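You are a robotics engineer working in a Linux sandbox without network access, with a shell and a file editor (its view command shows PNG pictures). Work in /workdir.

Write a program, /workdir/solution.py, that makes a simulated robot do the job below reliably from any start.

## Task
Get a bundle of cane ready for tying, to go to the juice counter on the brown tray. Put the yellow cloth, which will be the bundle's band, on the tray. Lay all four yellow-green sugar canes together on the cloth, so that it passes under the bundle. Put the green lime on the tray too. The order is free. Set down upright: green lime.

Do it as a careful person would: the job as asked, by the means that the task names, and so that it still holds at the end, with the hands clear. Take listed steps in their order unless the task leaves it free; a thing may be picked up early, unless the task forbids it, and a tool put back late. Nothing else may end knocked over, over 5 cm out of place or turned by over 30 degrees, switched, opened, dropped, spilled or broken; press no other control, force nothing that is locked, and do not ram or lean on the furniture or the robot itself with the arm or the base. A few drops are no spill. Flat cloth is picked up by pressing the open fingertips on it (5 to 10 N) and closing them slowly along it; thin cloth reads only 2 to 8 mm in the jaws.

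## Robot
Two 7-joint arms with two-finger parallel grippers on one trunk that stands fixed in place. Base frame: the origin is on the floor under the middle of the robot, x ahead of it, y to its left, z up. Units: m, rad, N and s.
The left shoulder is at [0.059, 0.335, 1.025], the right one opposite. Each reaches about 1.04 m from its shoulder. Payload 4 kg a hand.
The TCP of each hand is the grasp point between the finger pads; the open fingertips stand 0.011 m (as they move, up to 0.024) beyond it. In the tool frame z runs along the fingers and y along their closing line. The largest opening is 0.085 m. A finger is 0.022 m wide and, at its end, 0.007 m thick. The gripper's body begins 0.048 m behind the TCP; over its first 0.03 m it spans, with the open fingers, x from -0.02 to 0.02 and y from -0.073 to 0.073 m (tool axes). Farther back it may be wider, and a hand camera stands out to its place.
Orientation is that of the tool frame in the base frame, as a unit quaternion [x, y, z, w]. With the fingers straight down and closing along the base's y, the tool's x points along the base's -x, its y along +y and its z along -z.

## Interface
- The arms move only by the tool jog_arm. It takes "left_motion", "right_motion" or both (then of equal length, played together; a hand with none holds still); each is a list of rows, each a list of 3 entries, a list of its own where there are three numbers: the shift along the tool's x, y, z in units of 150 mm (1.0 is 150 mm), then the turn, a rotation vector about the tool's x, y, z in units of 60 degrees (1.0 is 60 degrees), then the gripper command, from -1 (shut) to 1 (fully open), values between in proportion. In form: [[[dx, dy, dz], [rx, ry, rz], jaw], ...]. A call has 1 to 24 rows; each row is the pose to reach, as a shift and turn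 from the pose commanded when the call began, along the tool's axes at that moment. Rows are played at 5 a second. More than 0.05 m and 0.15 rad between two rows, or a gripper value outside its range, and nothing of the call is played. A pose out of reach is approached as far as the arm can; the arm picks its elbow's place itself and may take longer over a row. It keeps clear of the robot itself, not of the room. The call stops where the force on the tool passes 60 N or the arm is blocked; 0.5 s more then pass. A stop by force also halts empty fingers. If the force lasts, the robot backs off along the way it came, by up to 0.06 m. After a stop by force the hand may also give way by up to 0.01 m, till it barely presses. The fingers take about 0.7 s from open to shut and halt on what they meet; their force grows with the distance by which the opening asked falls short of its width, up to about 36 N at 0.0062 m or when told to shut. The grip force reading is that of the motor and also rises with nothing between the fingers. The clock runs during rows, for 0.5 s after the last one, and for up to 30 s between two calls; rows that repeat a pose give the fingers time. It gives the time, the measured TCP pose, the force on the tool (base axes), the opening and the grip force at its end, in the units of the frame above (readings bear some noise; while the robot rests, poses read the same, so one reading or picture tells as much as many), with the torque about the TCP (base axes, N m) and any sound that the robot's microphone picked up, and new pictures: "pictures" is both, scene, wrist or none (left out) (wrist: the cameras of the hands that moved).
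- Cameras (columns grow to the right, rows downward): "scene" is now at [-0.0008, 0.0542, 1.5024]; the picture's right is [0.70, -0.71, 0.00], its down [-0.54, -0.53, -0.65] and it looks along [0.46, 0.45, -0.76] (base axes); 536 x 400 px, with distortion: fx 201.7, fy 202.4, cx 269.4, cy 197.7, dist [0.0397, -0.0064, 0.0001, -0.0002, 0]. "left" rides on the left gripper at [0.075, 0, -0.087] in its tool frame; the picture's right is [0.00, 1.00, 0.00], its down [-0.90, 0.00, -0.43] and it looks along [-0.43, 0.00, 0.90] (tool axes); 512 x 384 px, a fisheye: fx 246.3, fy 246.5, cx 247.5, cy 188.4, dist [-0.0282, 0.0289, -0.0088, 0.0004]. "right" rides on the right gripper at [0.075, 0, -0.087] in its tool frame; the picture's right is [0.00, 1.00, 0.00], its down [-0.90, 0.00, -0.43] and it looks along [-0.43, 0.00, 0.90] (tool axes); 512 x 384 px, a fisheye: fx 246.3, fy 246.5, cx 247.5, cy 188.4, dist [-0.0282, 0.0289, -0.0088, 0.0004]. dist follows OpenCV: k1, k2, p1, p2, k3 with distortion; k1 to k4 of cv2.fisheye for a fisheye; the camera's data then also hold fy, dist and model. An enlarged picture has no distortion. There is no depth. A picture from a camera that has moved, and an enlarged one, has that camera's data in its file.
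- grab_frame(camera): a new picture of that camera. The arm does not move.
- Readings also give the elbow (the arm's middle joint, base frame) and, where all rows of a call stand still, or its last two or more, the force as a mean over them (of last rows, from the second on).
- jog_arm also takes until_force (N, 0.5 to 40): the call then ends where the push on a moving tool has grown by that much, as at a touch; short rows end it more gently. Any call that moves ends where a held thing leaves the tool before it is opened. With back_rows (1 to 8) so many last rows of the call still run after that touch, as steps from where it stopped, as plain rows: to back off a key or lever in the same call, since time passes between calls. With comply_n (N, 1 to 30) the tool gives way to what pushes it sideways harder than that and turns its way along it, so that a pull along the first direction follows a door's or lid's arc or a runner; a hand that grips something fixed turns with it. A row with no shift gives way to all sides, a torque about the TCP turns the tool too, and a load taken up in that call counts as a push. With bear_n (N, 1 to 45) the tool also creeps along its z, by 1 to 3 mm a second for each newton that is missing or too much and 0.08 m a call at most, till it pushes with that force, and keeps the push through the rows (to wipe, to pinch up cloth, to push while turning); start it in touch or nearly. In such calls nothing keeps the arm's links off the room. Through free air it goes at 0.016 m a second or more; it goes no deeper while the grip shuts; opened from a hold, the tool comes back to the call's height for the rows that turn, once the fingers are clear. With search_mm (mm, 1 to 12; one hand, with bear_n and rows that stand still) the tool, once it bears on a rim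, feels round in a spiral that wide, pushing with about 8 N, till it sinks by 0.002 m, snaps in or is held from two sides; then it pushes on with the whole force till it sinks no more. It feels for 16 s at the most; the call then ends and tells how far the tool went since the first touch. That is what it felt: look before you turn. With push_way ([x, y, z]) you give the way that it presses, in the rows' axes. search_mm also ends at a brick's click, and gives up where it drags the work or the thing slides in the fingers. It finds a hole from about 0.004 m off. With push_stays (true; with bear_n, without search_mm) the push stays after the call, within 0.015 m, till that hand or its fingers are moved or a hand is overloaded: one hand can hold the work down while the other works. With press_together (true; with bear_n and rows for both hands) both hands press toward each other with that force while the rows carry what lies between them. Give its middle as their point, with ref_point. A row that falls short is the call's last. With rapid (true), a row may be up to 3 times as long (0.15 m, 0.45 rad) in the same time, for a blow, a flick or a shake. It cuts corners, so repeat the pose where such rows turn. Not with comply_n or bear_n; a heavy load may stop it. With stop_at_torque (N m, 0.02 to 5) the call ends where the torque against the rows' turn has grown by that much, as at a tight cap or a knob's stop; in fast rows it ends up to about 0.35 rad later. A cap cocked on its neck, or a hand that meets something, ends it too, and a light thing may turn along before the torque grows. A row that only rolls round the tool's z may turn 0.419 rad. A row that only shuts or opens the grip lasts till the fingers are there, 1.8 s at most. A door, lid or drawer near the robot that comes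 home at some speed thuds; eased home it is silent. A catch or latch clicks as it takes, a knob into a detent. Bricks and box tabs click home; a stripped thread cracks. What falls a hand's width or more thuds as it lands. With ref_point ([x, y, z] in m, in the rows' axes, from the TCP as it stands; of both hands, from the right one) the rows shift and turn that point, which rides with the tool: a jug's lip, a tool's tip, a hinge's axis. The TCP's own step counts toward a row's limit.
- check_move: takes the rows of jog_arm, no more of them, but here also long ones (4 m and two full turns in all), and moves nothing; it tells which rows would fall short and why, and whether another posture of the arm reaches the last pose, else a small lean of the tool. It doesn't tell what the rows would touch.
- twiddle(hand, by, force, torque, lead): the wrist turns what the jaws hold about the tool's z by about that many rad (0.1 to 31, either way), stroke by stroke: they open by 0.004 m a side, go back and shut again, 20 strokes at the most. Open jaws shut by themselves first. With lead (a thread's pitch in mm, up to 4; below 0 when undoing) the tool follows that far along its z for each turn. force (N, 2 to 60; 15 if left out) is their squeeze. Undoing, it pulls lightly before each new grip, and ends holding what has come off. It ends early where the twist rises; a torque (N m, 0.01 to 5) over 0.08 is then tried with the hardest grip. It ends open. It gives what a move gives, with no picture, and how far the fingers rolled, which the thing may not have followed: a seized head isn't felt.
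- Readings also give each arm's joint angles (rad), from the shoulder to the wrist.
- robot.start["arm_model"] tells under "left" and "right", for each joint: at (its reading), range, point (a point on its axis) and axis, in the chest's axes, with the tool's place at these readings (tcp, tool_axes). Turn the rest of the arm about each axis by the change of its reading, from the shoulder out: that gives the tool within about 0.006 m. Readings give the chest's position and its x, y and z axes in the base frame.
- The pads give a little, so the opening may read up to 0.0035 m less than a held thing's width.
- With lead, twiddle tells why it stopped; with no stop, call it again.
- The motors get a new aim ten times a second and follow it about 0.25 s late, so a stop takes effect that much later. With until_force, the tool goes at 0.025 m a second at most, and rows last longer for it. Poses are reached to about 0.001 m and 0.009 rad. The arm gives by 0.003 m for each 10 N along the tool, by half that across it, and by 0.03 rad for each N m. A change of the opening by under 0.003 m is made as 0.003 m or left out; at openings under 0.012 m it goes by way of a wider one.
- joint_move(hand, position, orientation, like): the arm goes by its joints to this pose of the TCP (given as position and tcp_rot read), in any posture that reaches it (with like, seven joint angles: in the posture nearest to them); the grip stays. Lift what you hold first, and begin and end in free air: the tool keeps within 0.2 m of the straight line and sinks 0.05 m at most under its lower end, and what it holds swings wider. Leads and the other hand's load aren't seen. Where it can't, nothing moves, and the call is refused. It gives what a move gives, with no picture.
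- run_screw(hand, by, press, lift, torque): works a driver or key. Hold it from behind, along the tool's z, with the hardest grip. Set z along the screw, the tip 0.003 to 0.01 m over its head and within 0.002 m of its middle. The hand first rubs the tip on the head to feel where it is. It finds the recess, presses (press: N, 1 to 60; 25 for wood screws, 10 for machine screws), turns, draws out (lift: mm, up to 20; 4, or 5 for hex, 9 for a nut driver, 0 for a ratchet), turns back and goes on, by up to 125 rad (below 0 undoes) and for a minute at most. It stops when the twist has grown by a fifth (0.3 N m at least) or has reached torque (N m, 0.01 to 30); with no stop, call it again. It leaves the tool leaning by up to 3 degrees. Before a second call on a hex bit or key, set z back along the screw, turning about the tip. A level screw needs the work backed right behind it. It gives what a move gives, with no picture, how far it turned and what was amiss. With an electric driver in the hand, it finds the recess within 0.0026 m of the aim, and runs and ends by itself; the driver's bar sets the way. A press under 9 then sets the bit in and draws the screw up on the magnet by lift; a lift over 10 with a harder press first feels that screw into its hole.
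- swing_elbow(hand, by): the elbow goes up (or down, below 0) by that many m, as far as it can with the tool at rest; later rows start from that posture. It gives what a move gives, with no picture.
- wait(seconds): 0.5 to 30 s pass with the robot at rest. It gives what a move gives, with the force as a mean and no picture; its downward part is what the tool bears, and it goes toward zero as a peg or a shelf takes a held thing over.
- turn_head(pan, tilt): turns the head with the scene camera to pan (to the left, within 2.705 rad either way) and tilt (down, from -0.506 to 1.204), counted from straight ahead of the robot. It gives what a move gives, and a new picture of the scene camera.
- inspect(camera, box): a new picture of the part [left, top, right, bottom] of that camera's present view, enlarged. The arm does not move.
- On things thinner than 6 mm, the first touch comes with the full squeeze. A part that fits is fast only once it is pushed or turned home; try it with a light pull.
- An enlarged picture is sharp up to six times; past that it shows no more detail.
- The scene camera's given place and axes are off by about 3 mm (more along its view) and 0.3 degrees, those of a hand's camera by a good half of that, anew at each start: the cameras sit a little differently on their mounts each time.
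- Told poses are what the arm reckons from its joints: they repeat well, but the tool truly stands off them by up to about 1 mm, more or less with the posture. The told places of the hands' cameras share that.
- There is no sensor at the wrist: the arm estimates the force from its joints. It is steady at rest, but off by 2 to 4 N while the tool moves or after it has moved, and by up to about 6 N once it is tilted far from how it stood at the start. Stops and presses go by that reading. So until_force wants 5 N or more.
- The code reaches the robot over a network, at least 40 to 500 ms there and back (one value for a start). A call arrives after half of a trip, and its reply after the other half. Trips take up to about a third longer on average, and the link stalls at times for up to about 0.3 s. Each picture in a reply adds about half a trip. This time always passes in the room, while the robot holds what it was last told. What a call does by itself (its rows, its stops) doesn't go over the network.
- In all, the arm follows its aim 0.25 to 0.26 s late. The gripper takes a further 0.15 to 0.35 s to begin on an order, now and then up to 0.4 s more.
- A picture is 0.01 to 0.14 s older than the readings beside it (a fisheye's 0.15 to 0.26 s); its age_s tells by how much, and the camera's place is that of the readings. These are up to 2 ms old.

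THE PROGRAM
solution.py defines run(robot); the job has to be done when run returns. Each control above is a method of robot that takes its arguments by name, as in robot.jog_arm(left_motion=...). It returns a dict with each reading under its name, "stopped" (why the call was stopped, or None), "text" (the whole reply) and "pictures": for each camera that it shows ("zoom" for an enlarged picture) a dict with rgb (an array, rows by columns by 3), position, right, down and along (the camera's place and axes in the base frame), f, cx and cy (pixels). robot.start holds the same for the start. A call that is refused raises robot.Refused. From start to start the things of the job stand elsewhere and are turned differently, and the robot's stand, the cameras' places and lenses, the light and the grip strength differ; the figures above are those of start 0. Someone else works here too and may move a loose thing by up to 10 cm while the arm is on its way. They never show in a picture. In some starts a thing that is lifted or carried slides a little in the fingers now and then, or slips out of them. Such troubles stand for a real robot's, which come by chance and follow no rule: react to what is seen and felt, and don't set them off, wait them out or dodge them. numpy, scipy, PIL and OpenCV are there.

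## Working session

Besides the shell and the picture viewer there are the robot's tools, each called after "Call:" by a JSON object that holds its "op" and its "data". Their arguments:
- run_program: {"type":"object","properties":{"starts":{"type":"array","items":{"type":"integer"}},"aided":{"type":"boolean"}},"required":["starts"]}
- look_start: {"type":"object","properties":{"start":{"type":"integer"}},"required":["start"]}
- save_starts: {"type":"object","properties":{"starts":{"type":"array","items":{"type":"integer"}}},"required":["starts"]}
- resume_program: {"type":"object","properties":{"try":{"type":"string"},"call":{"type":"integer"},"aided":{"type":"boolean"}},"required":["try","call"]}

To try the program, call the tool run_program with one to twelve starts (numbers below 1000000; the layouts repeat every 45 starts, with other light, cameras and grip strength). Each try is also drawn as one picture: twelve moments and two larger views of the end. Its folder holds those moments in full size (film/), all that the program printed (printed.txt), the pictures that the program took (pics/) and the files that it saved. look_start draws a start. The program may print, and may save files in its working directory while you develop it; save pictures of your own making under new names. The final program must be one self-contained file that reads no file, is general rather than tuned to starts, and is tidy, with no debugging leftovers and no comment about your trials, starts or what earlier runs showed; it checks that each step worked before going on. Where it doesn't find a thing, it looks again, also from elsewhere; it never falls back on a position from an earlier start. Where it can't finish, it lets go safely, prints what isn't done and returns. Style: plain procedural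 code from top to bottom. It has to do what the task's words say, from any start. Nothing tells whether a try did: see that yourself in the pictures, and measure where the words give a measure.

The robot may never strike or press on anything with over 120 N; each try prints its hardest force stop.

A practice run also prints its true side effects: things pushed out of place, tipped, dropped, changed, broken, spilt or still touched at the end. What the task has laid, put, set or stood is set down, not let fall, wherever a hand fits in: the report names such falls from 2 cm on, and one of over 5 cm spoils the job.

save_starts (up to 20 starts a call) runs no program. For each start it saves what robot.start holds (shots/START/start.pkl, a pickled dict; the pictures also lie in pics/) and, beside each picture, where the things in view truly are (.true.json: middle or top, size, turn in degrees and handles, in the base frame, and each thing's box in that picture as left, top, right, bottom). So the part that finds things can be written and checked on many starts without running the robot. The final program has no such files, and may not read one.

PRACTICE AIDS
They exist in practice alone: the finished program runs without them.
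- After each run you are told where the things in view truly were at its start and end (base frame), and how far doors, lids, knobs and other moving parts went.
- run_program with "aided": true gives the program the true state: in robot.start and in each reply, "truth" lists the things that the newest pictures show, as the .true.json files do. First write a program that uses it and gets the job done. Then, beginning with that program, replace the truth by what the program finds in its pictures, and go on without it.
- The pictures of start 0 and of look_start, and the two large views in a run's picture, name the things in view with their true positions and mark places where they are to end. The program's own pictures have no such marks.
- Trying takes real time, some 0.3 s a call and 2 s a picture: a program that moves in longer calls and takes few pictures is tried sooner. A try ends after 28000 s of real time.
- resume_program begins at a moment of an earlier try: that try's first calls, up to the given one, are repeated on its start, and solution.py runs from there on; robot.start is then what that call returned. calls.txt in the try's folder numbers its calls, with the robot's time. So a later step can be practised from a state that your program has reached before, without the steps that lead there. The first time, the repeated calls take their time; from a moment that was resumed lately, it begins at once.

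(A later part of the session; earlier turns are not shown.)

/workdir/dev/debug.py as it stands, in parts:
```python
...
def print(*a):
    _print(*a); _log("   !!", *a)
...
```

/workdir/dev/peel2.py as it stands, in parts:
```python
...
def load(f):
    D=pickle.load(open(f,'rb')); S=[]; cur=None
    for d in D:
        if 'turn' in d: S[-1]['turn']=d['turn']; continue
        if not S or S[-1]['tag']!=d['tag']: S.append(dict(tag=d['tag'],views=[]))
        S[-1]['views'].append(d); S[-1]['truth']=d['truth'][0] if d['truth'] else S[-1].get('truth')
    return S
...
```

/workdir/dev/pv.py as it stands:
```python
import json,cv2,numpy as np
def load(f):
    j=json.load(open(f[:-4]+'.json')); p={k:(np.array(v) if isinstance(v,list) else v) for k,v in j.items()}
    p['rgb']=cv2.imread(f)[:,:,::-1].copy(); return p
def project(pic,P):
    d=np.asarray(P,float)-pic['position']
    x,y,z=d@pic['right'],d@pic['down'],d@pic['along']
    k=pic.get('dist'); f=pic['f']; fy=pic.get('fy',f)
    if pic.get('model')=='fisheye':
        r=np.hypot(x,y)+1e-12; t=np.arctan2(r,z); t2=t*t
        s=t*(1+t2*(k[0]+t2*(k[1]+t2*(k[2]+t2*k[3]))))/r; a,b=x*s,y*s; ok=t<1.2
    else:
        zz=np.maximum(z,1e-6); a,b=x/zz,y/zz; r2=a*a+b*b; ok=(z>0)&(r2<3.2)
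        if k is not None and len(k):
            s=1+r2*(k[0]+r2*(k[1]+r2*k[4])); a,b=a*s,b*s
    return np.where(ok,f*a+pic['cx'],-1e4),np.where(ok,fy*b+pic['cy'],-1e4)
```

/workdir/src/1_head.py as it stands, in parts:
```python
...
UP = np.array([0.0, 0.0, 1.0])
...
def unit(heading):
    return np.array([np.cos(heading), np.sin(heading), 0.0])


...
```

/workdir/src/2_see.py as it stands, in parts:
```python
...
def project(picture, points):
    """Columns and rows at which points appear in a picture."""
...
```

```bash
cd /workdir && cat dev/peel2.py dev/peel3.py; echo ------; cat dev/peel4.py; echo -----; cat dev/peel5.py; echo ----; cat dev/peel6.py; echo ----; cat dev/tip.py; ls /tmp/*.pkl; ls runs | tail -30
```

```text
import pickle,sys
exec(open('/workdir/dev/rp.py').read())
def load(f):
    D=pickle.load(open(f,'rb')); S=[]; cur=None
    for d in D:
        if 'turn' in d: S[-1]['turn']=d['turn']; continue
        if not S or S[-1]['tag']!=d['tag']: S.append(dict(tag=d['tag'],views=[]))
        S[-1]['views'].append(d); S[-1]['truth']=d['truth'][0] if d['truth'] else S[-1].get('truth')
    return S
def fib(n):
    i=np.arange(n)+0.5; z=1-2*i/n; a=np.pi*(1+5**0.5)*i; r=np.sqrt(1-z*z); return np.column_stack([r*np.cos(a),r*np.sin(a),z])
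def sample(P,c,W,R=0.0245,sig=0.002):
    pts=c+R*W; s=P['position']-pts; D=np.linalg.norm(s,axis=-1); cos=np.sum(s*W,-1)/D
    u,v=(a.astype(np.float32).reshape(-1,1) for a in project(P,pts))
    rgb=cv2.remap(cv2.GaussianBlur(P['rgb'].astype(np.float32),(0,0),sig*P['f']/D.mean()),u,v,cv2.INTER_LINEAR).reshape(*W.shape)
    l=(rgb*np.exp([-P['cast'][0],0,-P['cast'][1]])/255)**2.2
    return (l[...,0]-l[...,2])/np.maximum(l[...,1]-l[...,2],1e-4),cos,rgb
def col(a): return cv2.applyColorMap(np.clip((a-0.18)/0.3*255,0,255).astype(np.uint8),cv2.COLORMAP_VIRIDIS)
if __name__=='__main__':
    S=load(sys.argv[1]); rows=[]
    a,b=np.meshgrid(np.linspace(-1,1,110),np.linspace(1,-1,110)); r=np.hypot(a,b)*np.radians(110); 
    W=np.dstack([np.sin(r)*a/np.hypot(a,b),np.sin(r)*b/np.hypot(a,b),np.cos(r)])
    for s in S[:16]:
        t=[]
        for v in s['views']:
            val,cos,rgb=sample(v['pic'],v['lime']['at'],W); im=col(val); im[cos<0.3]=0; t.append(im)
        t=np.hstack(t); cv2.putText(t,str(s['truth']['tilt']),(0,12),0,0.45,(255,255,255)); rows.append(t)
    cv2.imwrite('/tmp/m.png',np.hstack([np.vstack(rows[i::4]) for i in range(4)]))
import sys; sys.path.insert(0,'dev')
from peel2 import *
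from scipy.optimize import minimize
S=load('runs/034_start184/data.pkl')+load('/tmp/d033.pkl')
W=fib(1500)
for s in S:
    num=den=0
    for v in s['views']:
        val,cos,_=sample(v['pic'],v['lime']['at'],W); w=np.clip(cos-0.45,0,0.3); num=num+w*val; den=den+w
    ok=den>0.05; s['W']=W[ok]; s['val']=num[ok]/den[ok]; s['w']=np.minimum(den[ok],0.3)
    if s['tag']=='tray': s['w']=s['w']*0.0+1e-3
G=fib(4000)
from scipy.spatial import cKDTree
T=cKDTree(G)
def build(SS,sig=0.08):
    B=np.vstack([s['W']@s['R'] for s in SS]); v=np.concatenate([s['val'] for s in SS]); w=np.concatenate([s['w'] for s in SS])
    K=np.exp((G@B.T-1)/sig**2)*w; d=K.sum(1); return (K@v)/(d+1e-9),d
def at(M,d,B):
    dist,i=T.query(B,4); k=np.exp(-(dist/0.05)**2)+1e-9; return (M[i]*k).sum(1)/k.sum(1),d[i].min(1)
def cost(M,d,s,R):
    m,dd=at(M,d,s['W']@R); w=s['w']*np.minimum(dd/0.3,1); e=m-s['val']
    return (np.sum(w*e*e)+0.04**2*0.15*s['w'].sum())/(w.sum()+0.15*s['w'].sum())
def family(t):
    out=[]
    for az in np.radians(np.arange(0,360,2.0)):
        for k in (0,):
            R=Rotation.from_euler('ZYZ',[az,np.radians(t['tilt']),0]).as_matrix()
            n=unit(np.radians(t['yaw'])+np.pi/2); x=np.cross(n,R[:,2]); 
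            if np.linalg.norm(x)<1e-6: continue
            x/=np.linalg.norm(x); x*=np.sign(x@unit(np.radians(t['yaw'])))
            out.append(np.column_stack([x,np.cross(R[:,2],x),R[:,2]]))
    return out
def ang(A,B): return np.degrees(Rotation.from_matrix(A@B.T).magnitude())
done=[]
for s in S:
    if s['truth']['tilt']==0: s['R']=Rotation.from_euler('z',s['truth']['yaw'],degrees=True).as_matrix(); done.append(s)
for it in range(4):
  for i,s in enumerate(S):
    if s['truth']['tilt']==0: continue
    M,d=build([x for x in S if 'R' in x and x is not s])
    pred=S[i-1]['turn']@S[i-1]['R']
    Fm=family(s['truth']); c=np.array([cost(M,d,s,R) for R in Fm]); a=np.array([ang(R,pred) for R in Fm])
    k=np.argmin(c+(1e-5*a if it==0 else 0)); s['R']=Fm[k]
    if it==3:
        r=minimize(lambda x:cost(M,d,s,Rotation.from_rotvec(x).as_matrix()@s['R']),np.zeros(3),method='Nelder-Mead',options=dict(initial_simplex=np.vstack([np.zeros(3),0.1*np.eye(3)]),xatol=0.005,fatol=1e-7))
        print(s['tag'],s['truth']['tilt'],'rms %.3f free %.3f moved %.0f  from pred %.0f (min %.0f)'%(c[k]**.5,r.fun**.5,np.degrees(np.linalg.norm(r.x)),a[k],a.min()))
M,d=build(S); pickle.dump((G,M,d,[s['R'] for s in S]),open('/tmp/map.pkl','wb'))
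lon,lat=np.meshgrid(np.radians(np.arange(-180,180,1.0)),np.radians(np.arange(89.5,-90,-1.0)))
N=np.dstack([np.cos(lat)*np.cos(lon),np.cos(lat)*np.sin(lon),np.sin(lat)]).reshape(-1,3)
m,dd=at(M,d,N); im=col(m.reshape(lon.shape)); im[dd.reshape(lon.shape)<0.1]=0
cv2.imwrite('/tmp/m.png',cv2.resize(im,None,fx=3,fy=3))
------
import sys,time,glob,re; sys.path.insert(0,'dev')
from peel2 import *
from scipy.ndimage import map_coordinates
G,M,d,RS=pickle.load(open('/tmp/map.pkl','rb'))
def table(G,M,d):
    lon,lat=np.meshgrid(np.radians(np.arange(-172.5,180,15)),np.radians(np.arange(82.5,-90,-15)))
    N=np.dstack([np.cos(lat)*np.cos(lon),np.cos(lat)*np.sin(lon),np.sin(lat)])
    K=np.exp((N@G.T-1)/0.07**2)*np.minimum(d,0.3); return np.clip(np.round(((K@M)/K.sum(-1)-0.22)/0.022),0,9).astype(int)
TAB=table(G,M,d)
RR=Rotation.random(24000,random_state=0).as_matrix().astype(np.float32)
W=fib(300); W=W[W[:,2]>-0.2].astype(np.float32)
B=W@RR
EXP=0.22+0.022*cv2.remap(np.pad(TAB,1,'wrap')[1:-1].astype(np.float32),(np.arctan2(B[...,1],B[...,0])/np.pi*12+12.5).astype(np.float32),(np.arccos(np.clip(B[...,2],-1,1))/np.pi*12-0.5).astype(np.float32),cv2.INTER_LINEAR,borderMode=cv2.BORDER_REPLICATE)
LEAN=np.degrees(np.arccos(RR[:,2,2]))
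def est(views,mode,c0=0.5):
    num=den=0
    for P,c in views:
        val,cos,_=sample(P,c,W.astype(float),sig=0.003); w=np.clip(cos-c0,0,0.3); num=num+w*val; den=den+w
    ok=den>0.01; v=num[ok]/den[ok]; w=np.minimum(den[ok],0.3); w/=w.sum(); E=EXP[:,ok]
    if mode=='corr':
        Ec=E-(E@w)[:,None]; vc=v-v@w; c=1-(Ec@(w*vc))/np.sqrt((Ec**2@w)*(vc**2@w))
    elif mode=='off':
        e=E-v; c=np.sqrt(e**2@w-0.8*(e@w)**2)
    k=c.argmin(); far=RR[:,:,2]@RR[k,:,2]<np.cos(np.radians(35))
    return RR[k],c[k],c[far].min()/c[k]
if __name__=='__main__':
    for r in TAB: print(''.join(map(str,r)))
    S=load('runs/034_start184/data.pkl')+load('/tmp/d033.pkl')
    for mode in ('corr','off'):
        for sel in ((2,),(0,),(0,1),(0,1,2)):
            out=[]
            for s,R in zip(S,RS):
                Re,c,m=est([(s['views'][i]['pic'],s['views'][i]['lime']['at']) for i in sel],mode)
                out.append((np.degrees(np.arccos(np.clip(Re[:,2]@R[:,2],-1,1))),c,m))
            o=np.array(out); print(mode,sel,'err med %.0f max %.0f n>20 %d | cost med %.3f max %.3f | margin min %.2f med %.2f'%(np.median(o[:,0]),o[:,0].max(),(o[:,0]>20).sum(),np.median(o[:,1]),o[:,1].max(),o[:,2].min(),np.median(o[:,2])))
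    V=[]
    for dd in sorted(glob.glob('runs/029_*')+glob.glob('runs/020_*')+glob.glob('runs/023_*')):
        T=[(np.array(eval(m[0])),float(m[1]),float(m[2])) for m in re.findall(r'L(\[[^\]]*\]) y(\S+) t(\S+)',open(dd+'/log.txt').read())]
        done={}
        for f in sorted(glob.glob(dd+'/pics/*_left.png')+glob.glob(dd+'/pics/*_right.png')):
            j=json.load(open(f[:-4]+'.json')); e=np.array(j['position'])
            for k,(c,y,t) in enumerate(T):
                D=np.linalg.norm(c-e)
                if c[2]>0.94 or D>0.42 or (c-e)@np.array(j['along'])/D<0.7 or done.get(k,0)>=2: continue
                P=pic(f,tray={'kind':'tray','at':c,'yaw':0} if c[2]>0.9265 else None)
                L=find_lime(P,c,0.03)
                if not L or apart(L['at'],c)>0.012 or L['shown']<0.9: continue
                done[k]=done.get(k,0)+1
                V.append(dict(f=f,P={k:v for k,v in P.items() if k not in('smooth',)},c=L['at'],t=t,D=D,tray=c[2]>0.9265,y=y))
    pickle.dump(V,open('/tmp/single.pkl','wb'))
    for mode in ('corr','off'):
        for tray in (False,True):
            o=[]
            for v in V:
                if v['tray']!=tray: continue
                Re,c,m=est([(v['P'],v['c'])],mode); o.append((abs(np.degrees(np.arccos(Re[2,2]))-v['t']),c,m))
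            o=np.array(o); print(mode,'tray',tray,len(o),'err med %.0f max %.0f n>25 %d | cost med %.3f max %.3f | margin min %.2f med %.2f'%(np.median(o[:,0]),o[:,0].max(),(o[:,0]>25).sum(),np.median(o[:,1]),o[:,1].max(),o[:,2].min(),np.median(o[:,2])))
-----
import sys; sys.path.insert(0,'dev')
from peel2 import *
from scipy.spatial import cKDTree
G,M,d,RS=pickle.load(open('/tmp/map.pkl','rb')); T=cKDTree(G)
V=pickle.load(open('/tmp/single.pkl','rb')); W=fib(3000)
np.set_printoptions(precision=3,suppress=True,linewidth=200)
for tray in (False,True):
  for lo,hi in ((0,0.2),(0.2,0.3),(0.3,0.45)):
    R=[]
    for v in V:
        if v['tray']!=tray or v['t']>3 or not lo<v['D']<hi: continue
        val,cos,_=sample(v['P'],v['c'],W,sig=0.002); m=M[T.query(W@Rotation.from_euler('z',v['y'],degrees=True).as_matrix())[1]]
        e=val-m; e-=np.median(e[cos>0.85]); s=v['P']['position']-v['c']; s/=np.linalg.norm(s); rz=2*cos*W[:,2]-s[2]
        R.append(np.column_stack([e,cos,rz]))
    if not R: continue
    print('tray',tray,lo,hi,len(R)); R=np.vstack(R)
    for a,b in ((-1,-0.4),(-0.4,-0.1),(-0.1,0.2),(0.2,0.6),(0.6,1)):
        print('  rz',a,b,np.array([np.median(R[(R[:,1]>c)&(R[:,1]<c+0.1)&(R[:,2]>a)&(R[:,2]<b),0]) if ((R[:,1]>c)&(R[:,1]<c+0.1)&(R[:,2]>a)&(R[:,2]<b)).sum()>20 else np.nan for c in np.arange(0.3,1,0.1)]))
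----
import sys; sys.path.insert(0,'dev')
from peel2 import *
G,M,d,RS=pickle.load(open('/tmp/map.pkl','rb'))
S=load('runs/034_start184/data.pkl')+load('/tmp/d033.pkl')
lon,lat=np.meshgrid(np.radians(np.arange(-180,180,2.0)),np.radians(np.arange(89,-90,-2.0)))
N=np.dstack([np.cos(lat)*np.cos(lon),np.cos(lat)*np.sin(lon),np.sin(lat)]).reshape(-1,3)
num=den=0
for s,R in zip(S,RS):
    if s['tag']=='tray': continue
    for v in s['views']:
        val,cos,_=sample(v['pic'],v['lime']['at'],N@R.T,sig=0.0006); w=np.clip(cos-0.5,0,0.5)**2; num=num+w*np.clip(val,0,0.7); den=den+w
m=(num/(den+1e-9)).reshape(lon.shape)
cv2.imwrite('/tmp/m.png',np.vstack([cv2.resize(col(m),None,fx=6,fy=4),cv2.resize(col(0.33+4*(m-cv2.GaussianBlur(m,(0,0),5))),None,fx=6,fy=4)]))
----

# ---- development: tip the lime on purpose, and keep the peel views
import pickle as _pk
_data, _tips, _truths = [], [0], []
_stand0, _top0, _found1 = stand_lime, lime_top, found_again
def stand_lime(robot):
    if _tips[0]:
        return _stand0(robot)
    _tips[0] = 1; rng = np.random.default_rng(int(_re.search(r"start(\d+)", _os.getcwd()).group(1))); placer = state["placer"]
    lime_lean(robot, placer)
    hand, place = turning_place(state["lime"]); bring(robot, state["lime"], place)
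    move(robot, {placer: way_to(placer, standby(placer))})
    for _ in range(rng.choice([1, 2, 2])):
        untwist(robot, hand); at = state["lime"]["at"]
        found_again(look(robot, hand, looking_at(hand, at, radial(hand, at), 0.3, 0.22)), state["lime"])
        tilt_lime(robot, hand, place, rng.uniform(-np.pi, np.pi), rng.choice([0.65, 1.15]))
    print("TIPPED ON PURPOSE")
def found_again(picture, thing):
    _truths[:] = [t for t in state["reading"].get("truth", []) if t["name"] == "green lime"] or _truths
    return _found1(picture, thing)
def lime_top(views):
    top = _top0(views)
    _data.append(dict(views=[({k: v for k, v in p.items() if k not in ("smooth", "hidden")}, l["at"]) for p, l in views], truth=_truths[0] if _truths else None, tray=bool(on_tray(views[0][1]["at"]))))
    _pk.dump(_data, open("peel.pkl", "wb"))
    print("LEAN %.0f toward %.0f, %s, truly %s" % (np.degrees(np.arccos(top[2])), np.degrees(heading_of(top)), "tray" if _data[-1]["tray"] else "counter", _truths and _truths[0]["tilt"]))
    return top
/tmp/d033.pkl
/tmp/map.pkl
/tmp/peel.pkl
/tmp/single.pkl
029_start82
029_start83
029_start90
029_start98
030_start90
031_start90
032_start180
032_start181
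032_start182
032_start183
032_start184
032_start185
032_start186
032_start187
032_start188
032_start189
032_start190
032_start191
033_start184
034_start184
035_start225
035_start227
035_start228
035_start229
035_start231
035_start233
035_start235
035_start239
035_start245
035_start254
```

```bash
cd /workdir && cat dev/debug.py dev/faults.py dev/build.sh; nproc; free -g
```

```text
# ---- development logger
import os as _os, re as _re
_run = run; _seen = []
def _f(t):
    return None if t is None else "(%.3f %.3f %.0f|%.2f %.2f)" % (t["at"][0], t["at"][1], np.degrees(wrap(t["yaw"], np.pi)), t.get("shown", 0), t.get("missing", 0))
def _log(*a):
    with open("log.txt", "a") as f: f.write(" ".join(map(str, a)) + "\n")
class _Spy:
    def __init__(s, robot): s.r = robot; s.start = robot.start; s.Refused = robot.Refused; s.n = 0
    def __getattr__(s, name):
        def call(**kw):
            import inspect
            r = getattr(s.r, name)(**kw); s.n += 1
            who = "<".join(f.function for f in inspect.stack(0)[1:4] if f.function != "move")
            hs = [h for h in SIDE if h + "_motion" in kw or kw.get("hand") == h]
            _log(s.n, r.get("t"), who, *["%s p=%s w=%.4f F=%s q=%s" % (h[0], np.round(r[h + "_position"], 3).tolist(), r[h + "_opening"], r[h + "_ft_force"], np.round(r[h + "_joint angles"], 1).tolist()) for h in hs], (r.get("stopped") or "")[11:100].replace("the force on the tool changed by as much as was asked; the commanded", "TOUCH"), *[l for l in r.get("text", "").splitlines() if "sound" in l.lower() or "thud" in l.lower()])
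            if r.get("pictures") and r.get("truth"):
                new = []
                for t in r["truth"]:
                    k = {"yellow wiping cloth": "C", "sugar cane": "K", "green lime": "L", "tray1": "T", "spray bottle": "B"}.get(t["name"])
                    if k:
                        c = t.get("centre", t.get("top"))
                        v = np.array([*c, t.get("yaw", 0) / 1000, t.get("tilt", 0) / 1000, t.get("lies_open", 0) / 10])
                        if not any(kk == k and np.abs(v - vv).max() < 0.003 for kk, vv in _seen):
                            _seen.append((k, v)); new.append("%s%s y%s t%s %s" % (k, c, t.get("yaw"), t.get("tilt"), t.get("lies_open", "")))
                if new: _log("   @", *new)
            return r
        return call
def _wrap(name, after):
    f = globals()[name]
    def g(*a, **k):
        r = f(*a, **k); _log("   #", name, after(a, r)); return r
    globals()[name] = g
def _all(a, r):
    c = state["cloth"]
    return "T %s C %s area %s L %s K %s band %s B %s" % (_f(state["tray"]), _f(c), c and round(c["area"], 2), _f(state["lime"]), " ".join(_f(k) for k in state["canes"]), state["tray"] and band() and np.round([*band()[0][:2], band()[1]], 3), _f(state["bottle"]))
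_wrap("look_at_tray", _all); _wrap("note_unknown", _all)
_wrap("leading_corner", lambda a, r: "%d depth %.3f" % (a[1], tray_offsets(r)[1] - entry_offsets(a[0])[1]))
_wrap("found_again", lambda a, r: _f(r))
_wrap("find_fixtures", lambda a, r: r and _f(r[0]))
_wrap("plan_carry", lambda a, r: "hand" in r and "%s h=%.2f t=%.2f s=%.1f room=%.3f %s" % (r["hand"], r["heading"], r["tilt"], r["slope"], r["room"], _f(r["end"])))
_print = print
def print(*a):
    _print(*a); _log("   !!", *a)
def _before():
    pass
def run(robot):
    _log(_os.getcwd())
    _before()
    _run(_Spy(robot))

# ---- development: injected drops
_FAULTS = {
 99: {("cane", True, 1): 0.5, ("cane", True, 4): 0.72},
 102: {("lime", True, 1): 0.3, ("cane", False, 1): 0.5, ("cane", True, 3): 0.6},
 108: {("cane", True, 2): 0.4, ("cane", True, 5): 0.62, ("lime", True, 1): 0.55},
 113: {("cloth", True, 1): 0.45, ("lime", True, 1): 0.8, ("cane", True, 3): 0.85},
 114: {("cloth", True, 1): 0.2, ("cane", True, 4): 0.55, ("cane", True, 1): 0.65},
 94: {("cloth", True, 1): 0.65, ("cane", True, 2): 0.5, ("cane", True, 5): 0.7},
}
_count, _armed = {}, [None]
def _arm(kind, to_tray):
    key = (kind, bool(to_tray)); _count[key] = _count.get(key, 0) + 1
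    start = int(_re.search(r"start(\d+)", _os.getcwd()).group(1))
    _armed[0] = _FAULTS.get(start, {}).get((*key, _count[key]))
_carry0, _rows0, _lift0 = carry, rows_along, lift_corner
def carry(robot, hand, thing, end, heading, tilt):
    _arm(thing["kind"], on_tray(end["at"])); return _carry0(robot, hand, thing, end, heading, tilt)
def lift_corner(robot, cloth, end):
    _arm("cloth", True); return _lift0(robot, cloth, end)
def rows_along(hand, path, step):
    rows = _rows0(hand, path, step)
    if _armed[0] is not None and step in (0.03, 0.015):
        k = max(1, int(_armed[0] * len(rows)) - 1); _armed[0] = None
        _log("   !! INJECTED DROP at", np.round(rows[min(k + 2, len(rows) - 1)][0], 3))
        wide = opening_of(hand) + 0.016
        rows = [(p, r, wide if k <= i < k + 4 else o) for i, (p, r, o) in enumerate(rows + rows[-1:] * 8)]
    return rows
#!/bin/bash
cd /workdir; cat src/1_head.py src/2_see.py src/3_job.py > solution.py
[ -n "$1" ] && cat "$@" >> solution.py
python3 -m pyflakes solution.py 2>/dev/null; wc -l solution.py
2
               total        used        free      shared  buff/cache   available
Mem:               3           0           3           0           0           3
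Swap:              0           0           0
```

```bash
cd /workdir && cat dev/rp.py; for d in runs/035_*; do echo $d; grep -h LEAN $d/printed.txt | tr '\n' ';'; echo; done; python3 - <<'E'
import pickle,glob
for f in sorted(glob.glob('/workdir/runs/035_*/peel.pkl')):
    D=pickle.load(open(f,'rb')); print(f,len(D)); 
print(D[0]['truth'], D[0]['views'][0][0].keys())
E
```

```text
"""replay helper: load solution and a hand picture of a run with the needed state"""
import sys,json,pickle; sys.path.insert(0,'/workdir/dev')
import pv
exec(open('/workdir/src/1_head.py').read()+open('/workdir/src/2_see.py').read()+open('/workdir/src/3_job.py').read())
def pic(f,opening=0.085,tray=None,ahead=0.0):
    p=pv.load(f); hand=f.split('_')[-1][:-4]
    if hand!='scene':
        Rc=np.column_stack([p['right'],p['down'],p['along']])
        T=np.column_stack([[0,1,0],[-0.9029,0,-0.43],[-0.43,0,0.9029]])
        R=Rc@T.T; u,_,vt=np.linalg.svd(R); R=u@vt
        pos=p['position']-R@CAMERA_AT
        rd={hand+'_position':pos,hand+'_tcp_rot':Rotation.from_matrix(R).as_quat(),hand+'_opening':opening}
    else: rd={}
    rd['pictures']={hand:p}
    state.update(reading=rd,cast={},tray=tray,ahead=ahead,fixtures=[])
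    return latest_picture(hand)
def F(t): return None if t is None else "(%.3f %.3f %.0f|%.2f %.2f)" % (t["at"][0], t["at"][1], np.degrees(wrap(t["yaw"], np.pi)), t.get("shown", 0), t.get("missing", 0))
def show(view,P):
    c,r=(a.astype(np.float32) for a in project(P,view['points'])); rgb=cv2.remap(P['rgb'],c,r,cv2.INTER_LINEAR)
    m=np.zeros_like(rgb); m[view['known']]=70
    for k,col in (('tray',(140,70,30)),('cloth',(255,220,0)),('cane',(120,200,200)),('lime',(0,255,0))): m[view[k]]=col
    return np.hstack([rgb[::-1].transpose(1,0,2)[::-1],m[::-1].transpose(1,0,2)[::-1]])
runs/035_start225
LEAN 85 toward 175, tray, truly 0;LEAN 83 toward 129, tray, truly 0;LEAN 93 toward -17, tray, truly 76;LEAN 76 toward -131, counter, truly 76;LEAN 7 toward 116, counter, truly 0;LEAN 81 toward -133, tray, truly 0;LEAN 5 toward 27, counter, truly 0;
runs/035_start227

runs/035_start228
LEAN 136 toward 171, tray, truly 0;LEAN 100 toward 9, tray, truly 110;LEAN 102 toward -92, counter, truly 110;LEAN 78 toward 66, counter, truly 76;LEAN 76 toward 92, tray, truly 76;LEAN 72 toward -5, counter, truly 76;LEAN 75 toward 42, tray, truly 76;LEAN 69 toward -37, counter, truly 76;
runs/035_start229
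LEAN 1 toward -1, tray, truly 0;LEAN 69 toward -133, tray, truly 76;LEAN 70 toward -171, counter, truly 76;LEAN 5 toward -15, counter, truly 0;LEAN 6 toward -146, tray, truly 0;
runs/035_start231
LEAN 8 toward 148, tray, truly 0;LEAN 85 toward -147, tray, truly 0;LEAN 9 toward -29, tray, truly 0;
runs/035_start233
LEAN 91 toward 50, tray, truly 76;LEAN 95 toward -18, tray, truly 46;LEAN 50 toward 3, counter, truly 46;LEAN 3 toward 127, counter, truly 0;LEAN 109 toward 151, tray, truly 0;LEAN 86 toward 73, tray, truly 76;LEAN 165 toward 108, counter, truly 76;LEAN 79 toward -131, counter, truly 76;LEAN 5 toward -15, counter, truly 0;
runs/035_start235
LEAN 7 toward -52, tray, truly 0;LEAN 82 toward -111, tray, truly 0;LEAN 7 toward 116, counter, truly 0;LEAN 3 toward 45, tray, truly 0;
runs/035_start239
LEAN 7 toward -86, tray, truly 0;LEAN 74 toward -176, tray, truly 76;LEAN 75 toward 132, counter, truly 76;LEAN 49 toward -157, counter, truly 110;LEAN 88 toward -48, counter, truly 76;LEAN 5 toward -15, counter, truly 0;LEAN 116 toward 138, tray, truly 0;LEAN 78 toward 52, counter, truly 0;LEAN 67 toward 142, counter, truly 76;LEAN 97 toward 64, tray, truly 76;LEAN 71 toward 162, counter, truly 76;
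runs/035_start245
LEAN 87 toward 50, tray, truly 0;LEAN 77 toward 83, tray, truly 76;LEAN 81 toward -8, counter, truly 76;LEAN 2 toward 80, counter, truly 0;LEAN 10 toward -11, tray, truly 0;
runs/035_start254
LEAN 13 toward 34, tray, truly 0;LEAN 53 toward 4, tray, truly 110;LEAN 115 toward 130, counter, truly 110;LEAN 90 toward -37, counter, truly 76;LEAN 5 toward -25, counter, truly 0;LEAN 11 toward 39, tray, truly 0;
/workdir/runs/035_start225/peel.pkl 7
/workdir/runs/035_start228/peel.pkl 8
/workdir/runs/035_start229/peel.pkl 5
/workdir/runs/035_start231/peel.pkl 3
/workdir/runs/035_start233/peel.pkl 9
/workdir/runs/035_start235/peel.pkl 4
/workdir/runs/035_start239/peel.pkl 11
/workdir/runs/035_start245/peel.pkl 5
/workdir/runs/035_start254/peel.pkl 6
{'name': 'green lime', 'centre': [0.697, 0.531, 0.93], 'size': [0.052, 0.052, 0.052], 'yaw': -50.0, 'tilt': 0, 'foot_top_z': [0.904, 0.956]} dict_keys(['position', 'right', 'down', 'along', 'f', 'cx', 'cy', 'fy', 'dist', 'model', 'age_s', 'rgb', 'cast'])
```

```bash
cd /workdir && cat > dev/peel7.py <<'E'
import sys,glob; sys.path.insert(0,'dev')
from peel2 import *
def all_samples():
    S=[]
    for f in sorted(glob.glob('/workdir/runs/03[5-9]_*/peel.pkl')+glob.glob('/workdir/runs/04*/peel.pkl')):
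        for i,d in enumerate(pickle.load(open(f,'rb'))):
            if d['truth']: S.append(dict(name=f.split('/')[-2]+'.%d'%i,views=d['views'],truth=d['truth'],tray=d['tray']))
    for f in ('/workdir/runs/034_start184/data.pkl','/workdir/runs/033_start184/data.pkl'):
        for i,s in enumerate(load(f)):
            S.append(dict(name=f.split('/')[-2]+'.%d'%i,views=[({k:v for k,v in x['pic'].items() if k not in('smooth','hidden')},x['lime']['at']) for x in s['views']],truth=s['truth'],tray=s['tag']=='tray'))
    return S
def crop(P,c,n=150):
    d=P['position']-c; d/=np.linalg.norm(d); r=np.cross(UP,d); r/=np.linalg.norm(r); u=np.cross(d,r)
    a,b=np.meshgrid(np.linspace(-.034,.034,n),np.linspace(.034,-.034,n))
    x,y=(q.astype(np.float32) for q in project(P,c+a[...,None]*r+b[...,None]*u))
    return cv2.remap(P['rgb'],x,y,cv2.INTER_CUBIC)
if __name__=='__main__':
    S=all_samples(); print(len(S))
    seen=set(); rows=[]
    for s in S:
        k=s['name'].split('.')[0]
        if s['truth']['tilt']==0 and s['tray'] and k not in seen:
            seen.add(k); t=np.hstack([crop(*v,n=200) for v in s['views']]); t=np.ascontiguousarray(t); cv2.putText(t,s['name']+' y%d'%s['truth']['yaw'],(0,14),0,0.5,(255,255,255)); rows.append(t)
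    rows=rows[:10]; 
    while len(rows)%2: rows.append(0*rows[0])
    cv2.imwrite('/tmp/m.png',np.hstack([np.vstack(rows[i::2]) for i in range(2)])[...,::-1])
E
python3 dev/peel7.py
```

```text
86
```

View /tmp/m.png

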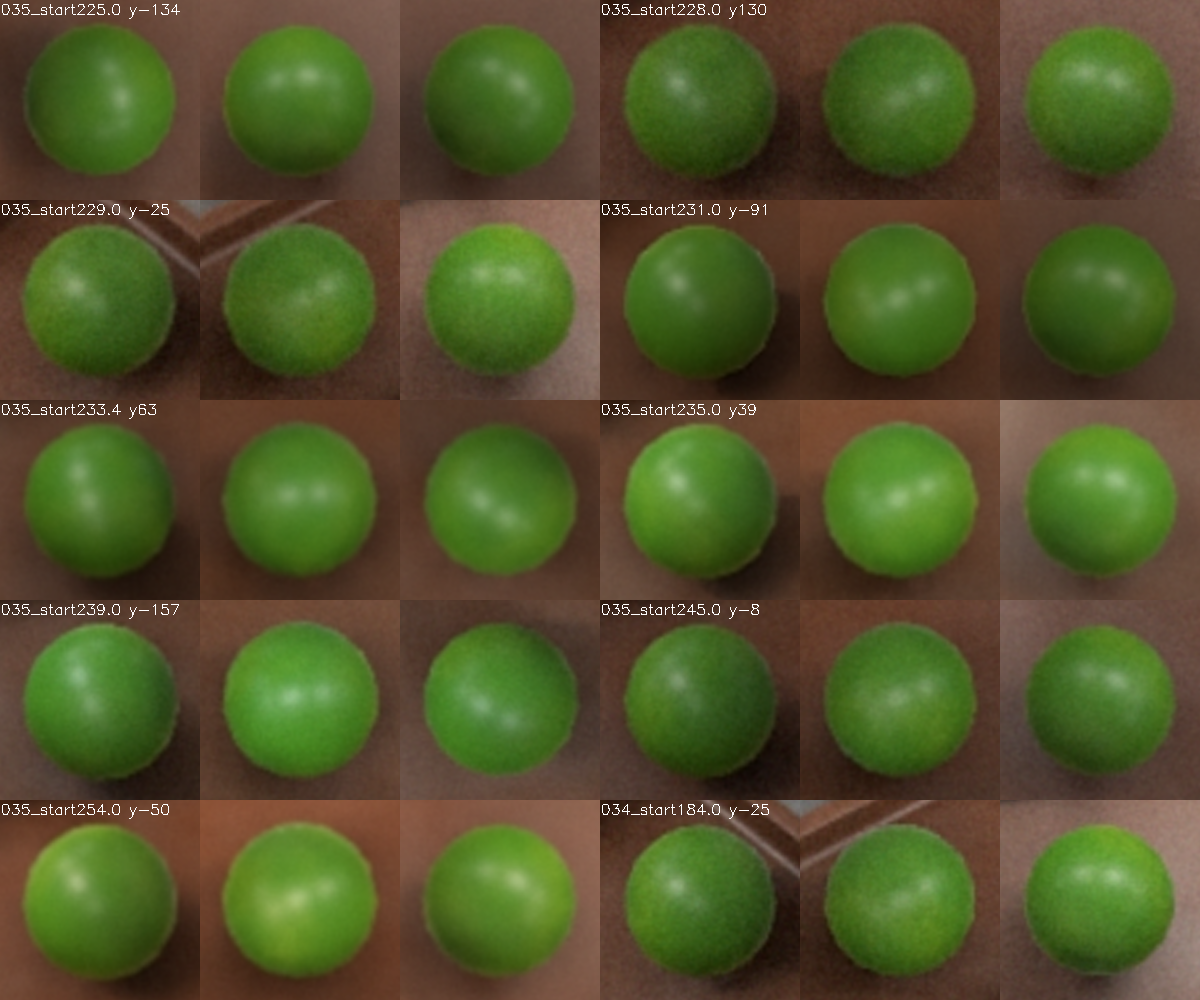

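```bash
cd /workdir && cat > dev/peel8.py <<'E'
import sys; sys.path.insert(0,'dev')
from peel7 import *
from scipy.spatial import cKDTree
np.set_printoptions(precision=3,suppress=True,linewidth=200)
def obs(s,W,c0=0.45,sig=3):
    out=[]
    for i,(P,c) in enumerate(s['views']):
        pts=c+0.0245*W; d=P['position']-pts; d/=np.linalg.norm(d,axis=1)[:,None]; cos=np.sum(d*W,1); ok=cos>c0
        u,v=(a[None].astype(np.float32) for a in project(P,pts[ok]))
        rgb=cv2.remap(cv2.GaussianBlur(P['rgb'].astype(np.float32),(0,0),sig),u,v,cv2.INTER_LINEAR)[0]
        l=(rgb*np.exp([-P['cast'][0],0,-P['cast'][1]])/255)**2.2
        out.append(dict(W=W[ok],cos=cos[ok],rz=2*cos[ok]*W[ok,2]-d[ok,2],l=l,view=np.full(ok.sum(),i),idx=np.nonzero(ok)[0],rel=(l[:,1]-l[:,2])/np.median(l[:,1]-l[:,2])))
    o={k:np.concatenate([x[k] for x in out]) for k in out[0]}
    l=o['l']; o['t']=(l[:,0]-l[:,2])/np.maximum(l[:,1]-l[:,2],1e-4); o['b']=l[:,2]/np.maximum(l[:,1]-l[:,2],1e-4)
    return o
def family(t):
    if t['tilt']<3: return [Rotation.from_euler('z',t['yaw'],degrees=True).as_matrix()]
    out=[]
    for az in np.radians(np.arange(0,360,2.0)):
        R=Rotation.from_euler('ZYZ',[az,np.radians(t['tilt']),0]).as_matrix()
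        n=unit(np.radians(t['yaw'])+np.pi/2); x=np.cross(n,R[:,2])
        if np.linalg.norm(x)<1e-6: continue
        x/=np.linalg.norm(x); x*=np.sign(x@unit(np.radians(t['yaw'])))
        out.append(np.column_stack([x,np.cross(R[:,2],x),R[:,2]]))
    return out
if __name__=='__main__':
    S=all_samples(); W=fib(1200)
    G,M,d,RS=pickle.load(open('/tmp/map.pkl','rb')); T=cKDTree(G)
    for s in S: s['o']=obs(s,W)
    pickle.dump([{k:v for k,v in s.items() if k!='views'} for s in S],open('/tmp/obs.pkl','wb'))
    FE={'nz':lambda o:o['W'][:,2],'nz/g':lambda o:(1-o['W'][:,2])/o['rel'],'mir':lambda o:1/(1+np.exp(o['rz']/0.15)),'mir/g':lambda o:1/(1+np.exp(o['rz']/0.15))/o['rel'],'b':lambda o:o['b'],'cos':lambda o:o['cos'],'1/g':lambda o:1/o['rel'],'v0':lambda o:1.*(o['view']==0),'v1':lambda o:1.*(o['view']==1),'x':lambda o:o['W'][:,0],'y':lambda o:o['W'][:,1]}
    for tray in (True,False):
      for names in ([],['nz'],['nz/g'],['mir'],['mir/g'],['b'],['cos'],['1/g'],['v0','v1'],['x','y'],['mir/g','b'],['nz/g','b'],['nz/g','mir/g','b'],['nz/g','mir/g','b','1/g'],['nz/g','mir/g','b','1/g','v0','v1'],list(FE)):
        R=[];C=[]
        for s in S:
            if s['truth']['tilt']>3 or s['tray']!=tray: continue
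            o=s['o']; m=M[T.query(o['W']@family(s['truth'])[0])[1]]; w=np.sqrt(np.clip(o['cos']-0.45,0,0.3))
            A=np.column_stack([np.ones(len(m)),m-0.28]+[FE[n](o) for n in names]); c=np.linalg.lstsq(A*w[:,None],o['t']*w,rcond=None)[0]
            R.append(np.sqrt(np.average((A@c-o['t'])**2,weights=w*w))); C.append(c)
        print(tray,len(R),names,'rms %.4f max %.4f'%(np.mean(R),np.max(R)),np.mean(C,0),np.std(C,0))
E
python3 dev/peel8.py
```

```text
True 21 [] rms 0.0213 max 0.0277 [0.307 1.008] [0.007 0.118]
True 21 ['nz'] rms 0.0164 max 0.0228 [ 0.364  0.947 -0.075] [0.027 0.145 0.03 ]
True 21 ['nz/g'] rms 0.0154 max 0.0213 [0.294 0.973 0.041] [0.006 0.126 0.01 ]
True 21 ['mir'] rms 0.0149 max 0.0211 [0.294 0.96  0.045] [0.006 0.128 0.008]
True 21 ['mir/g'] rms 0.0142 max 0.0195 [0.296 0.978 0.027] [0.006 0.115 0.004]
True 21 ['b'] rms 0.0204 max 0.0245 [ 0.316  0.985 -0.075] [0.009 0.117 0.027]
True 21 ['cos'] rms 0.0156 max 0.0215 [ 0.393  0.955 -0.111] [0.017 0.117 0.017]
True 21 ['1/g'] rms 0.0177 max 0.0218 [0.277 0.991 0.028] [0.009 0.12  0.007]
True 21 ['v0', 'v1'] rms 0.0210 max 0.0277 [0.304 1.02  0.006 0.003] [0.007 0.126 0.005 0.006]
True 21 ['x', 'y'] rms 0.0208 max 0.0266 [ 0.306  1.051 -0.002  0.001] [0.007 0.11  0.007 0.009]
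True 21 ['mir/g', 'b'] rms 0.0139 max 0.0190 [0.293 0.981 0.029 0.023] [0.008 0.12  0.004 0.029]
True 21 ['nz/g', 'b'] rms 0.0153 max 0.0211 [0.291 0.976 0.043 0.018] [0.007 0.131 0.01  0.029]
True 21 ['nz/g', 'mir/g', 'b'] rms 0.0138 max 0.0184 [ 0.294  0.985 -0.011  0.035  0.021] [0.008 0.117 0.019 0.01  0.03 ]
True 21 ['nz/g', 'mir/g', 'b', '1/g'] rms 0.0132 max 0.0184 [ 0.302  0.989  0.005  0.034  0.017 -0.011] [0.016 0.114 0.03  0.009 0.031 0.014]
True 21 ['nz/g', 'mir/g', 'b', '1/g', 'v0', 'v1'] rms 0.0129 max 0.0184 [ 0.298  1.    -0.002  0.037  0.018 -0.009  0.005  0.004] [0.015 0.119 0.032 0.009 0.03  0.015 0.003 0.004]
True 21 ['nz', 'nz/g', 'mir', 'mir/g', 'b', 'cos', '1/g', 'v0', 'v1', 'x', 'y'] rms 0.0109 max 0.0164 [ 0.37   0.976 -0.014  0.021 -0.015  0.022  0.054 -0.073 -0.013  0.004  0.002  0.008  0.004] [0.085 0.1   0.091 0.08  0.045 0.033 0.028 0.024 0.024 0.005 0.004 0.015 0.01 ]
False 13 [] rms 0.0097 max 0.0117 [0.293 0.982] [0.007 0.055]
False 13 ['nz'] rms 0.0080 max 0.0103 [ 0.324  0.945 -0.038] [0.018 0.062 0.014]
False 13 ['nz/g'] rms 0.0084 max 0.0103 [0.289 0.973 0.018] [0.006 0.071 0.008]
False 13 ['mir'] rms 0.0080 max 0.0103 [0.289 0.953 0.017] [0.006 0.059 0.006]
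False 13 ['mir/g'] rms 0.0081 max 0.0103 [0.29  0.974 0.01 ] [0.006 0.067 0.004]
False 13 ['b'] rms 0.0093 max 0.0117 [0.288 0.992 0.031] [0.009 0.055 0.017]
False 13 ['cos'] rms 0.0085 max 0.0104 [ 0.319  0.95  -0.033] [0.017 0.061 0.013]
False 13 ['1/g'] rms 0.0092 max 0.0106 [0.287 0.986 0.006] [0.005 0.07  0.006]
False 13 ['v0', 'v1'] rms 0.0095 max 0.0115 [ 0.293  0.987 -0.001  0.001] [0.008 0.05  0.003 0.003]
False 13 ['x', 'y'] rms 0.0087 max 0.0106 [ 0.293  1.013 -0.004  0.005] [0.008 0.032 0.009 0.003]
False 13 ['mir/g', 'b'] rms 0.0077 max 0.0093 [0.284 0.986 0.01  0.04 ] [0.008 0.069 0.004 0.014]
False 13 ['nz/g', 'b'] rms 0.0078 max 0.0093 [0.281 0.987 0.021 0.045] [0.007 0.073 0.008 0.013]
False 13 ['nz/g', 'mir/g', 'b'] rms 0.0076 max 0.0092 [0.283 0.985 0.001 0.009 0.04 ] [0.008 0.07  0.01  0.006 0.015]
False 13 ['nz/g', 'mir/g', 'b', '1/g'] rms 0.0069 max 0.0085 [ 0.298  0.963  0.037  0.004  0.035 -0.019] [0.008 0.059 0.016 0.005 0.017 0.008]
False 13 ['nz/g', 'mir/g', 'b', '1/g', 'v0', 'v1'] rms 0.0067 max 0.0082 [ 0.297  0.966  0.037  0.004  0.035 -0.019 -0.001  0.001] [0.008 0.058 0.017 0.005 0.018 0.007 0.003 0.003]
False 13 ['nz', 'nz/g', 'mir', 'mir/g', 'b', 'cos', '1/g', 'v0', 'v1', 'x', 'y'] rms 0.0058 max 0.0067 [ 0.325  0.954 -0.03   0.006 -0.001  0.006  0.047 -0.008 -0.011  0.     0.002  0.001  0.001] [0.057 0.046 0.061 0.039 0.023 0.016 0.017 0.014 0.009 0.003 0.002 0.008 0.007]
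```

```bash
cd /workdir && cat > dev/peel9.py <<'E'
import sys; sys.path.insert(0,'dev')
from peel8 import *
S=pickle.load(open('/tmp/obs.pkl','rb'))
G,M,d,RS=pickle.load(open('/tmp/map.pkl','rb')); T=cKDTree(G)
def feats(o): return np.column_stack([np.ones(len(o['t'])),1/(1+np.exp(o['rz']/0.15))/o['rel'],1-o['cos'],o['b']])
def wts(o): return np.clip(o['cos']-0.5,0,0.3)
def resid(o,E,ridge=np.array([0.02,0.002,0.002,0.02])):
    A=feats(o); w=wts(o); w=w/w.sum(); e=o['t']-E
    c=np.linalg.solve((A.T*w)@A+np.diag(ridge),(A.T*w)@e.T).T
    r=e-c@A.T; return r,np.sqrt(r**2@w+c**2@ridge),c
def build(S,sig=0.06):
    num=np.zeros(len(G)); den=np.zeros(len(G))
    for s in S:
        K=np.exp((G@(s['o']['W']@s['R']).T-1)/sig**2).astype(np.float32)*wts(s['o'])*(0.4 if s['tray'] else 1)*(0.25 if s['truth']['tilt']<3 else 1)
        num+=K@s['clean']; den+=K.sum(1)
    return num/(den+1e-9),den
if __name__=='__main__':
  for it in range(4):
    for s in S:
        Fm=np.array(family(s['truth'])); o=s['o']
        E=M[T.query(o['W']@Fm)[1]]; r,c,co=resid(o,E); k=c.argmin(); s['R']=Fm[k]; s['clean']=E[k]+r[k]; s['c']=c[k]; s['co']=co[k]
        if it>0 and s['truth']['tilt']>3:
            Fm=Rotation.from_rotvec(np.random.default_rng(0).normal(0,0.04,(150,3))).as_matrix()@s['R']
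            E=M[T.query(o['W']@Fm)[1]]; r,c,co=resid(o,E); k=c.argmin(); s['R']=Fm[k]; s['clean']=E[k]+r[k]; s['c']=c[k]; s['co']=co[k]
    M,d=build(S)
    for tray in (0,1): print(it,tray,np.mean([s['c'] for s in S if s['tray']==tray]),np.max([s['c'] for s in S if s['tray']==tray]),np.mean([s['co'] for s in S if s['tray']==tray],0),np.std([s['co'] for s in S if s['tray']==tray],0),d.min())
  pickle.dump((G,M,d,[s['R'] for s in S]),open('/tmp/map2.pkl','wb'))
  lon,lat=np.meshgrid(np.radians(np.arange(-180,180,1.0)),np.radians(np.arange(89.5,-90,-1.0)))
  N=np.dstack([np.cos(lat)*np.cos(lon),np.cos(lat)*np.sin(lon),np.sin(lat)]).reshape(-1,3)
  cv2.imwrite('/tmp/m.png',cv2.resize(col(M[T.query(N)[1]].reshape(lon.shape)),None,fx=2,fy=2))
  for s in S:
      if s['truth']['tilt']>3: z=s['R'].T@UP; print(s['name'],s['tray'],s['truth']['tilt'],'%.4f'%s['c'],z)
E
time python3 dev/peel9.py
```

```text
0 0 0.009111667652081483 0.016864155092763605 [0.003 0.005 0.004 0.009] [0.007 0.006 0.017 0.004] 3.5935353392974783
0 1 0.01258605491720762 0.0191293329168902 [0.007 0.02  0.036 0.007] [0.008 0.005 0.016 0.007] 3.5935353392974783
1 0 0.007500864403330794 0.011094801719838912 [0.003 0.005 0.003 0.008] [0.007 0.006 0.009 0.004] 3.6037235342891663
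1 1 0.011075720524652796 0.016043154814246317 [0.006 0.021 0.036 0.007] [0.007 0.004 0.016 0.005] 3.6037235342891663
2 0 0.007382850437321979 0.0112004364853038 [0.003 0.005 0.003 0.008] [0.007 0.005 0.009 0.004] 3.6644229200179654
2 1 0.0109548831973874 0.015943072091602666 [0.006 0.021 0.036 0.007] [0.007 0.004 0.015 0.005] 3.6644229200179654
3 0 0.007346778881271656 0.011198982052989144 [0.003 0.005 0.003 0.008] [0.007 0.005 0.009 0.004] 3.6502691412812402
3 1 0.010918295214958712 0.01583005078864955 [0.006 0.021 0.036 0.007] [0.007 0.004 0.015 0.005] 3.6502691412812402
035_start225.2 True 76 0.0089 [0.91  0.365 0.194]
035_start225.3 False 76 0.0063 [0.884 0.393 0.252]
035_start228.1 True 110 0.0135 [-0.462 -0.817 -0.345]
035_start228.2 False 110 0.0086 [-0.388 -0.873 -0.295]
035_start228.3 False 76 0.0067 [-0.425 -0.868  0.255]
035_start228.4 True 76 0.0107 [-0.432 -0.849  0.304]
035_start228.5 False 76 0.0083 [-0.416 -0.872  0.257]
035_start228.6 True 76 0.0116 [-0.448 -0.835  0.32 ]
035_start228.7 False 76 0.0080 [-0.421 -0.876  0.235]
035_start229.1 True 76 0.0113 [-0.41  -0.889  0.204]
035_start229.2 False 76 0.0073 [-0.367 -0.883  0.291]
035_start233.0 True 76 0.0087 [-0.9    0.372  0.226]
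035_start233.1 True 46 0.0087 [-0.284  0.67   0.686]
035_start233.2 False 46 0.0058 [-0.286  0.664  0.691]
035_start233.5 True 76 0.0096 [-0.93  -0.283  0.235]
035_start233.6 False 76 0.0067 [-0.925 -0.324  0.198]
035_start233.7 False 76 0.0049 [-0.401  0.889  0.222]
035_start239.1 True 76 0.0106 [-0.911  0.35   0.219]
035_start239.2 False 76 0.0057 [-0.873  0.44   0.208]
035_start239.3 False 110 0.0047 [-0.393  0.836 -0.383]
035_start239.4 False 76 0.0060 [-0.393  0.903  0.176]
035_start239.8 False 76 0.0051 [0.343 0.909 0.235]
035_start239.9 True 76 0.0091 [ 0.376 -0.902  0.213]
035_start239.10 False 76 0.0047 [ 0.393 -0.888  0.238]
035_start245.1 True 76 0.0111 [0.907 0.34  0.247]
035_start245.2 False 76 0.0079 [0.893 0.386 0.229]
035_start254.1 True 110 0.0093 [-0.874  0.291 -0.389]
035_start254.2 False 110 0.0051 [-0.876  0.358 -0.323]
035_start254.3 False 76 0.0052 [-0.876  0.441  0.197]
034_start184.2 False 110 0.0084 [ 0.342  0.876 -0.34 ]
034_start184.3 False 76 0.0081 [0.916 0.337 0.219]
034_start184.4 False 76 0.0066 [ 0.371 -0.898  0.235]
034_start184.5 False 110 0.0093 [ 0.877 -0.341 -0.338]
034_start184.6 False 76 0.0073 [ 0.307 -0.93   0.204]
034_start184.7 False 76 0.0081 [ 0.899 -0.338  0.277]
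034_start184.8 False 76 0.0059 [-0.366 -0.899  0.239]
034_start184.9 False 110 0.0109 [-0.384 -0.833 -0.398]
034_start184.10 False 76 0.0074 [-0.447 -0.863  0.235]
034_start184.11 False 110 0.0112 [-0.33  -0.874 -0.357]
034_start184.12 False 76 0.0068 [ 0.309 -0.929  0.203]
034_start184.13 False 76 0.0071 [-0.337 -0.897  0.284]
034_start184.14 False 46 0.0066 [-0.349 -0.611  0.71 ]
034_start184.15 False 110 0.0074 [-0.357 -0.86  -0.365]
034_start184.16 False 110 0.0109 [ 0.344 -0.881 -0.324]
034_start184.17 False 76 0.0102 [ 0.895 -0.399  0.199]
034_start184.18 False 46 0.0070 [0.263 0.658 0.705]
034_start184.20 False 76 0.0067 [0.346 0.907 0.239]
034_start184.21 False 110 0.0057 [ 0.839  0.407 -0.361]
034_start184.22 False 147 0.0067 [ 0.466  0.27  -0.842]
033_start184.2 False 110 0.0080 [ 0.337  0.867 -0.368]
033_start184.3 False 147 0.0077 [ 0.526 -0.187 -0.829]
033_start184.4 False 147 0.0088 [-0.283  0.513 -0.81 ]
real	0m29.279s
user	0m36.316s
sys	0m0.774s
```

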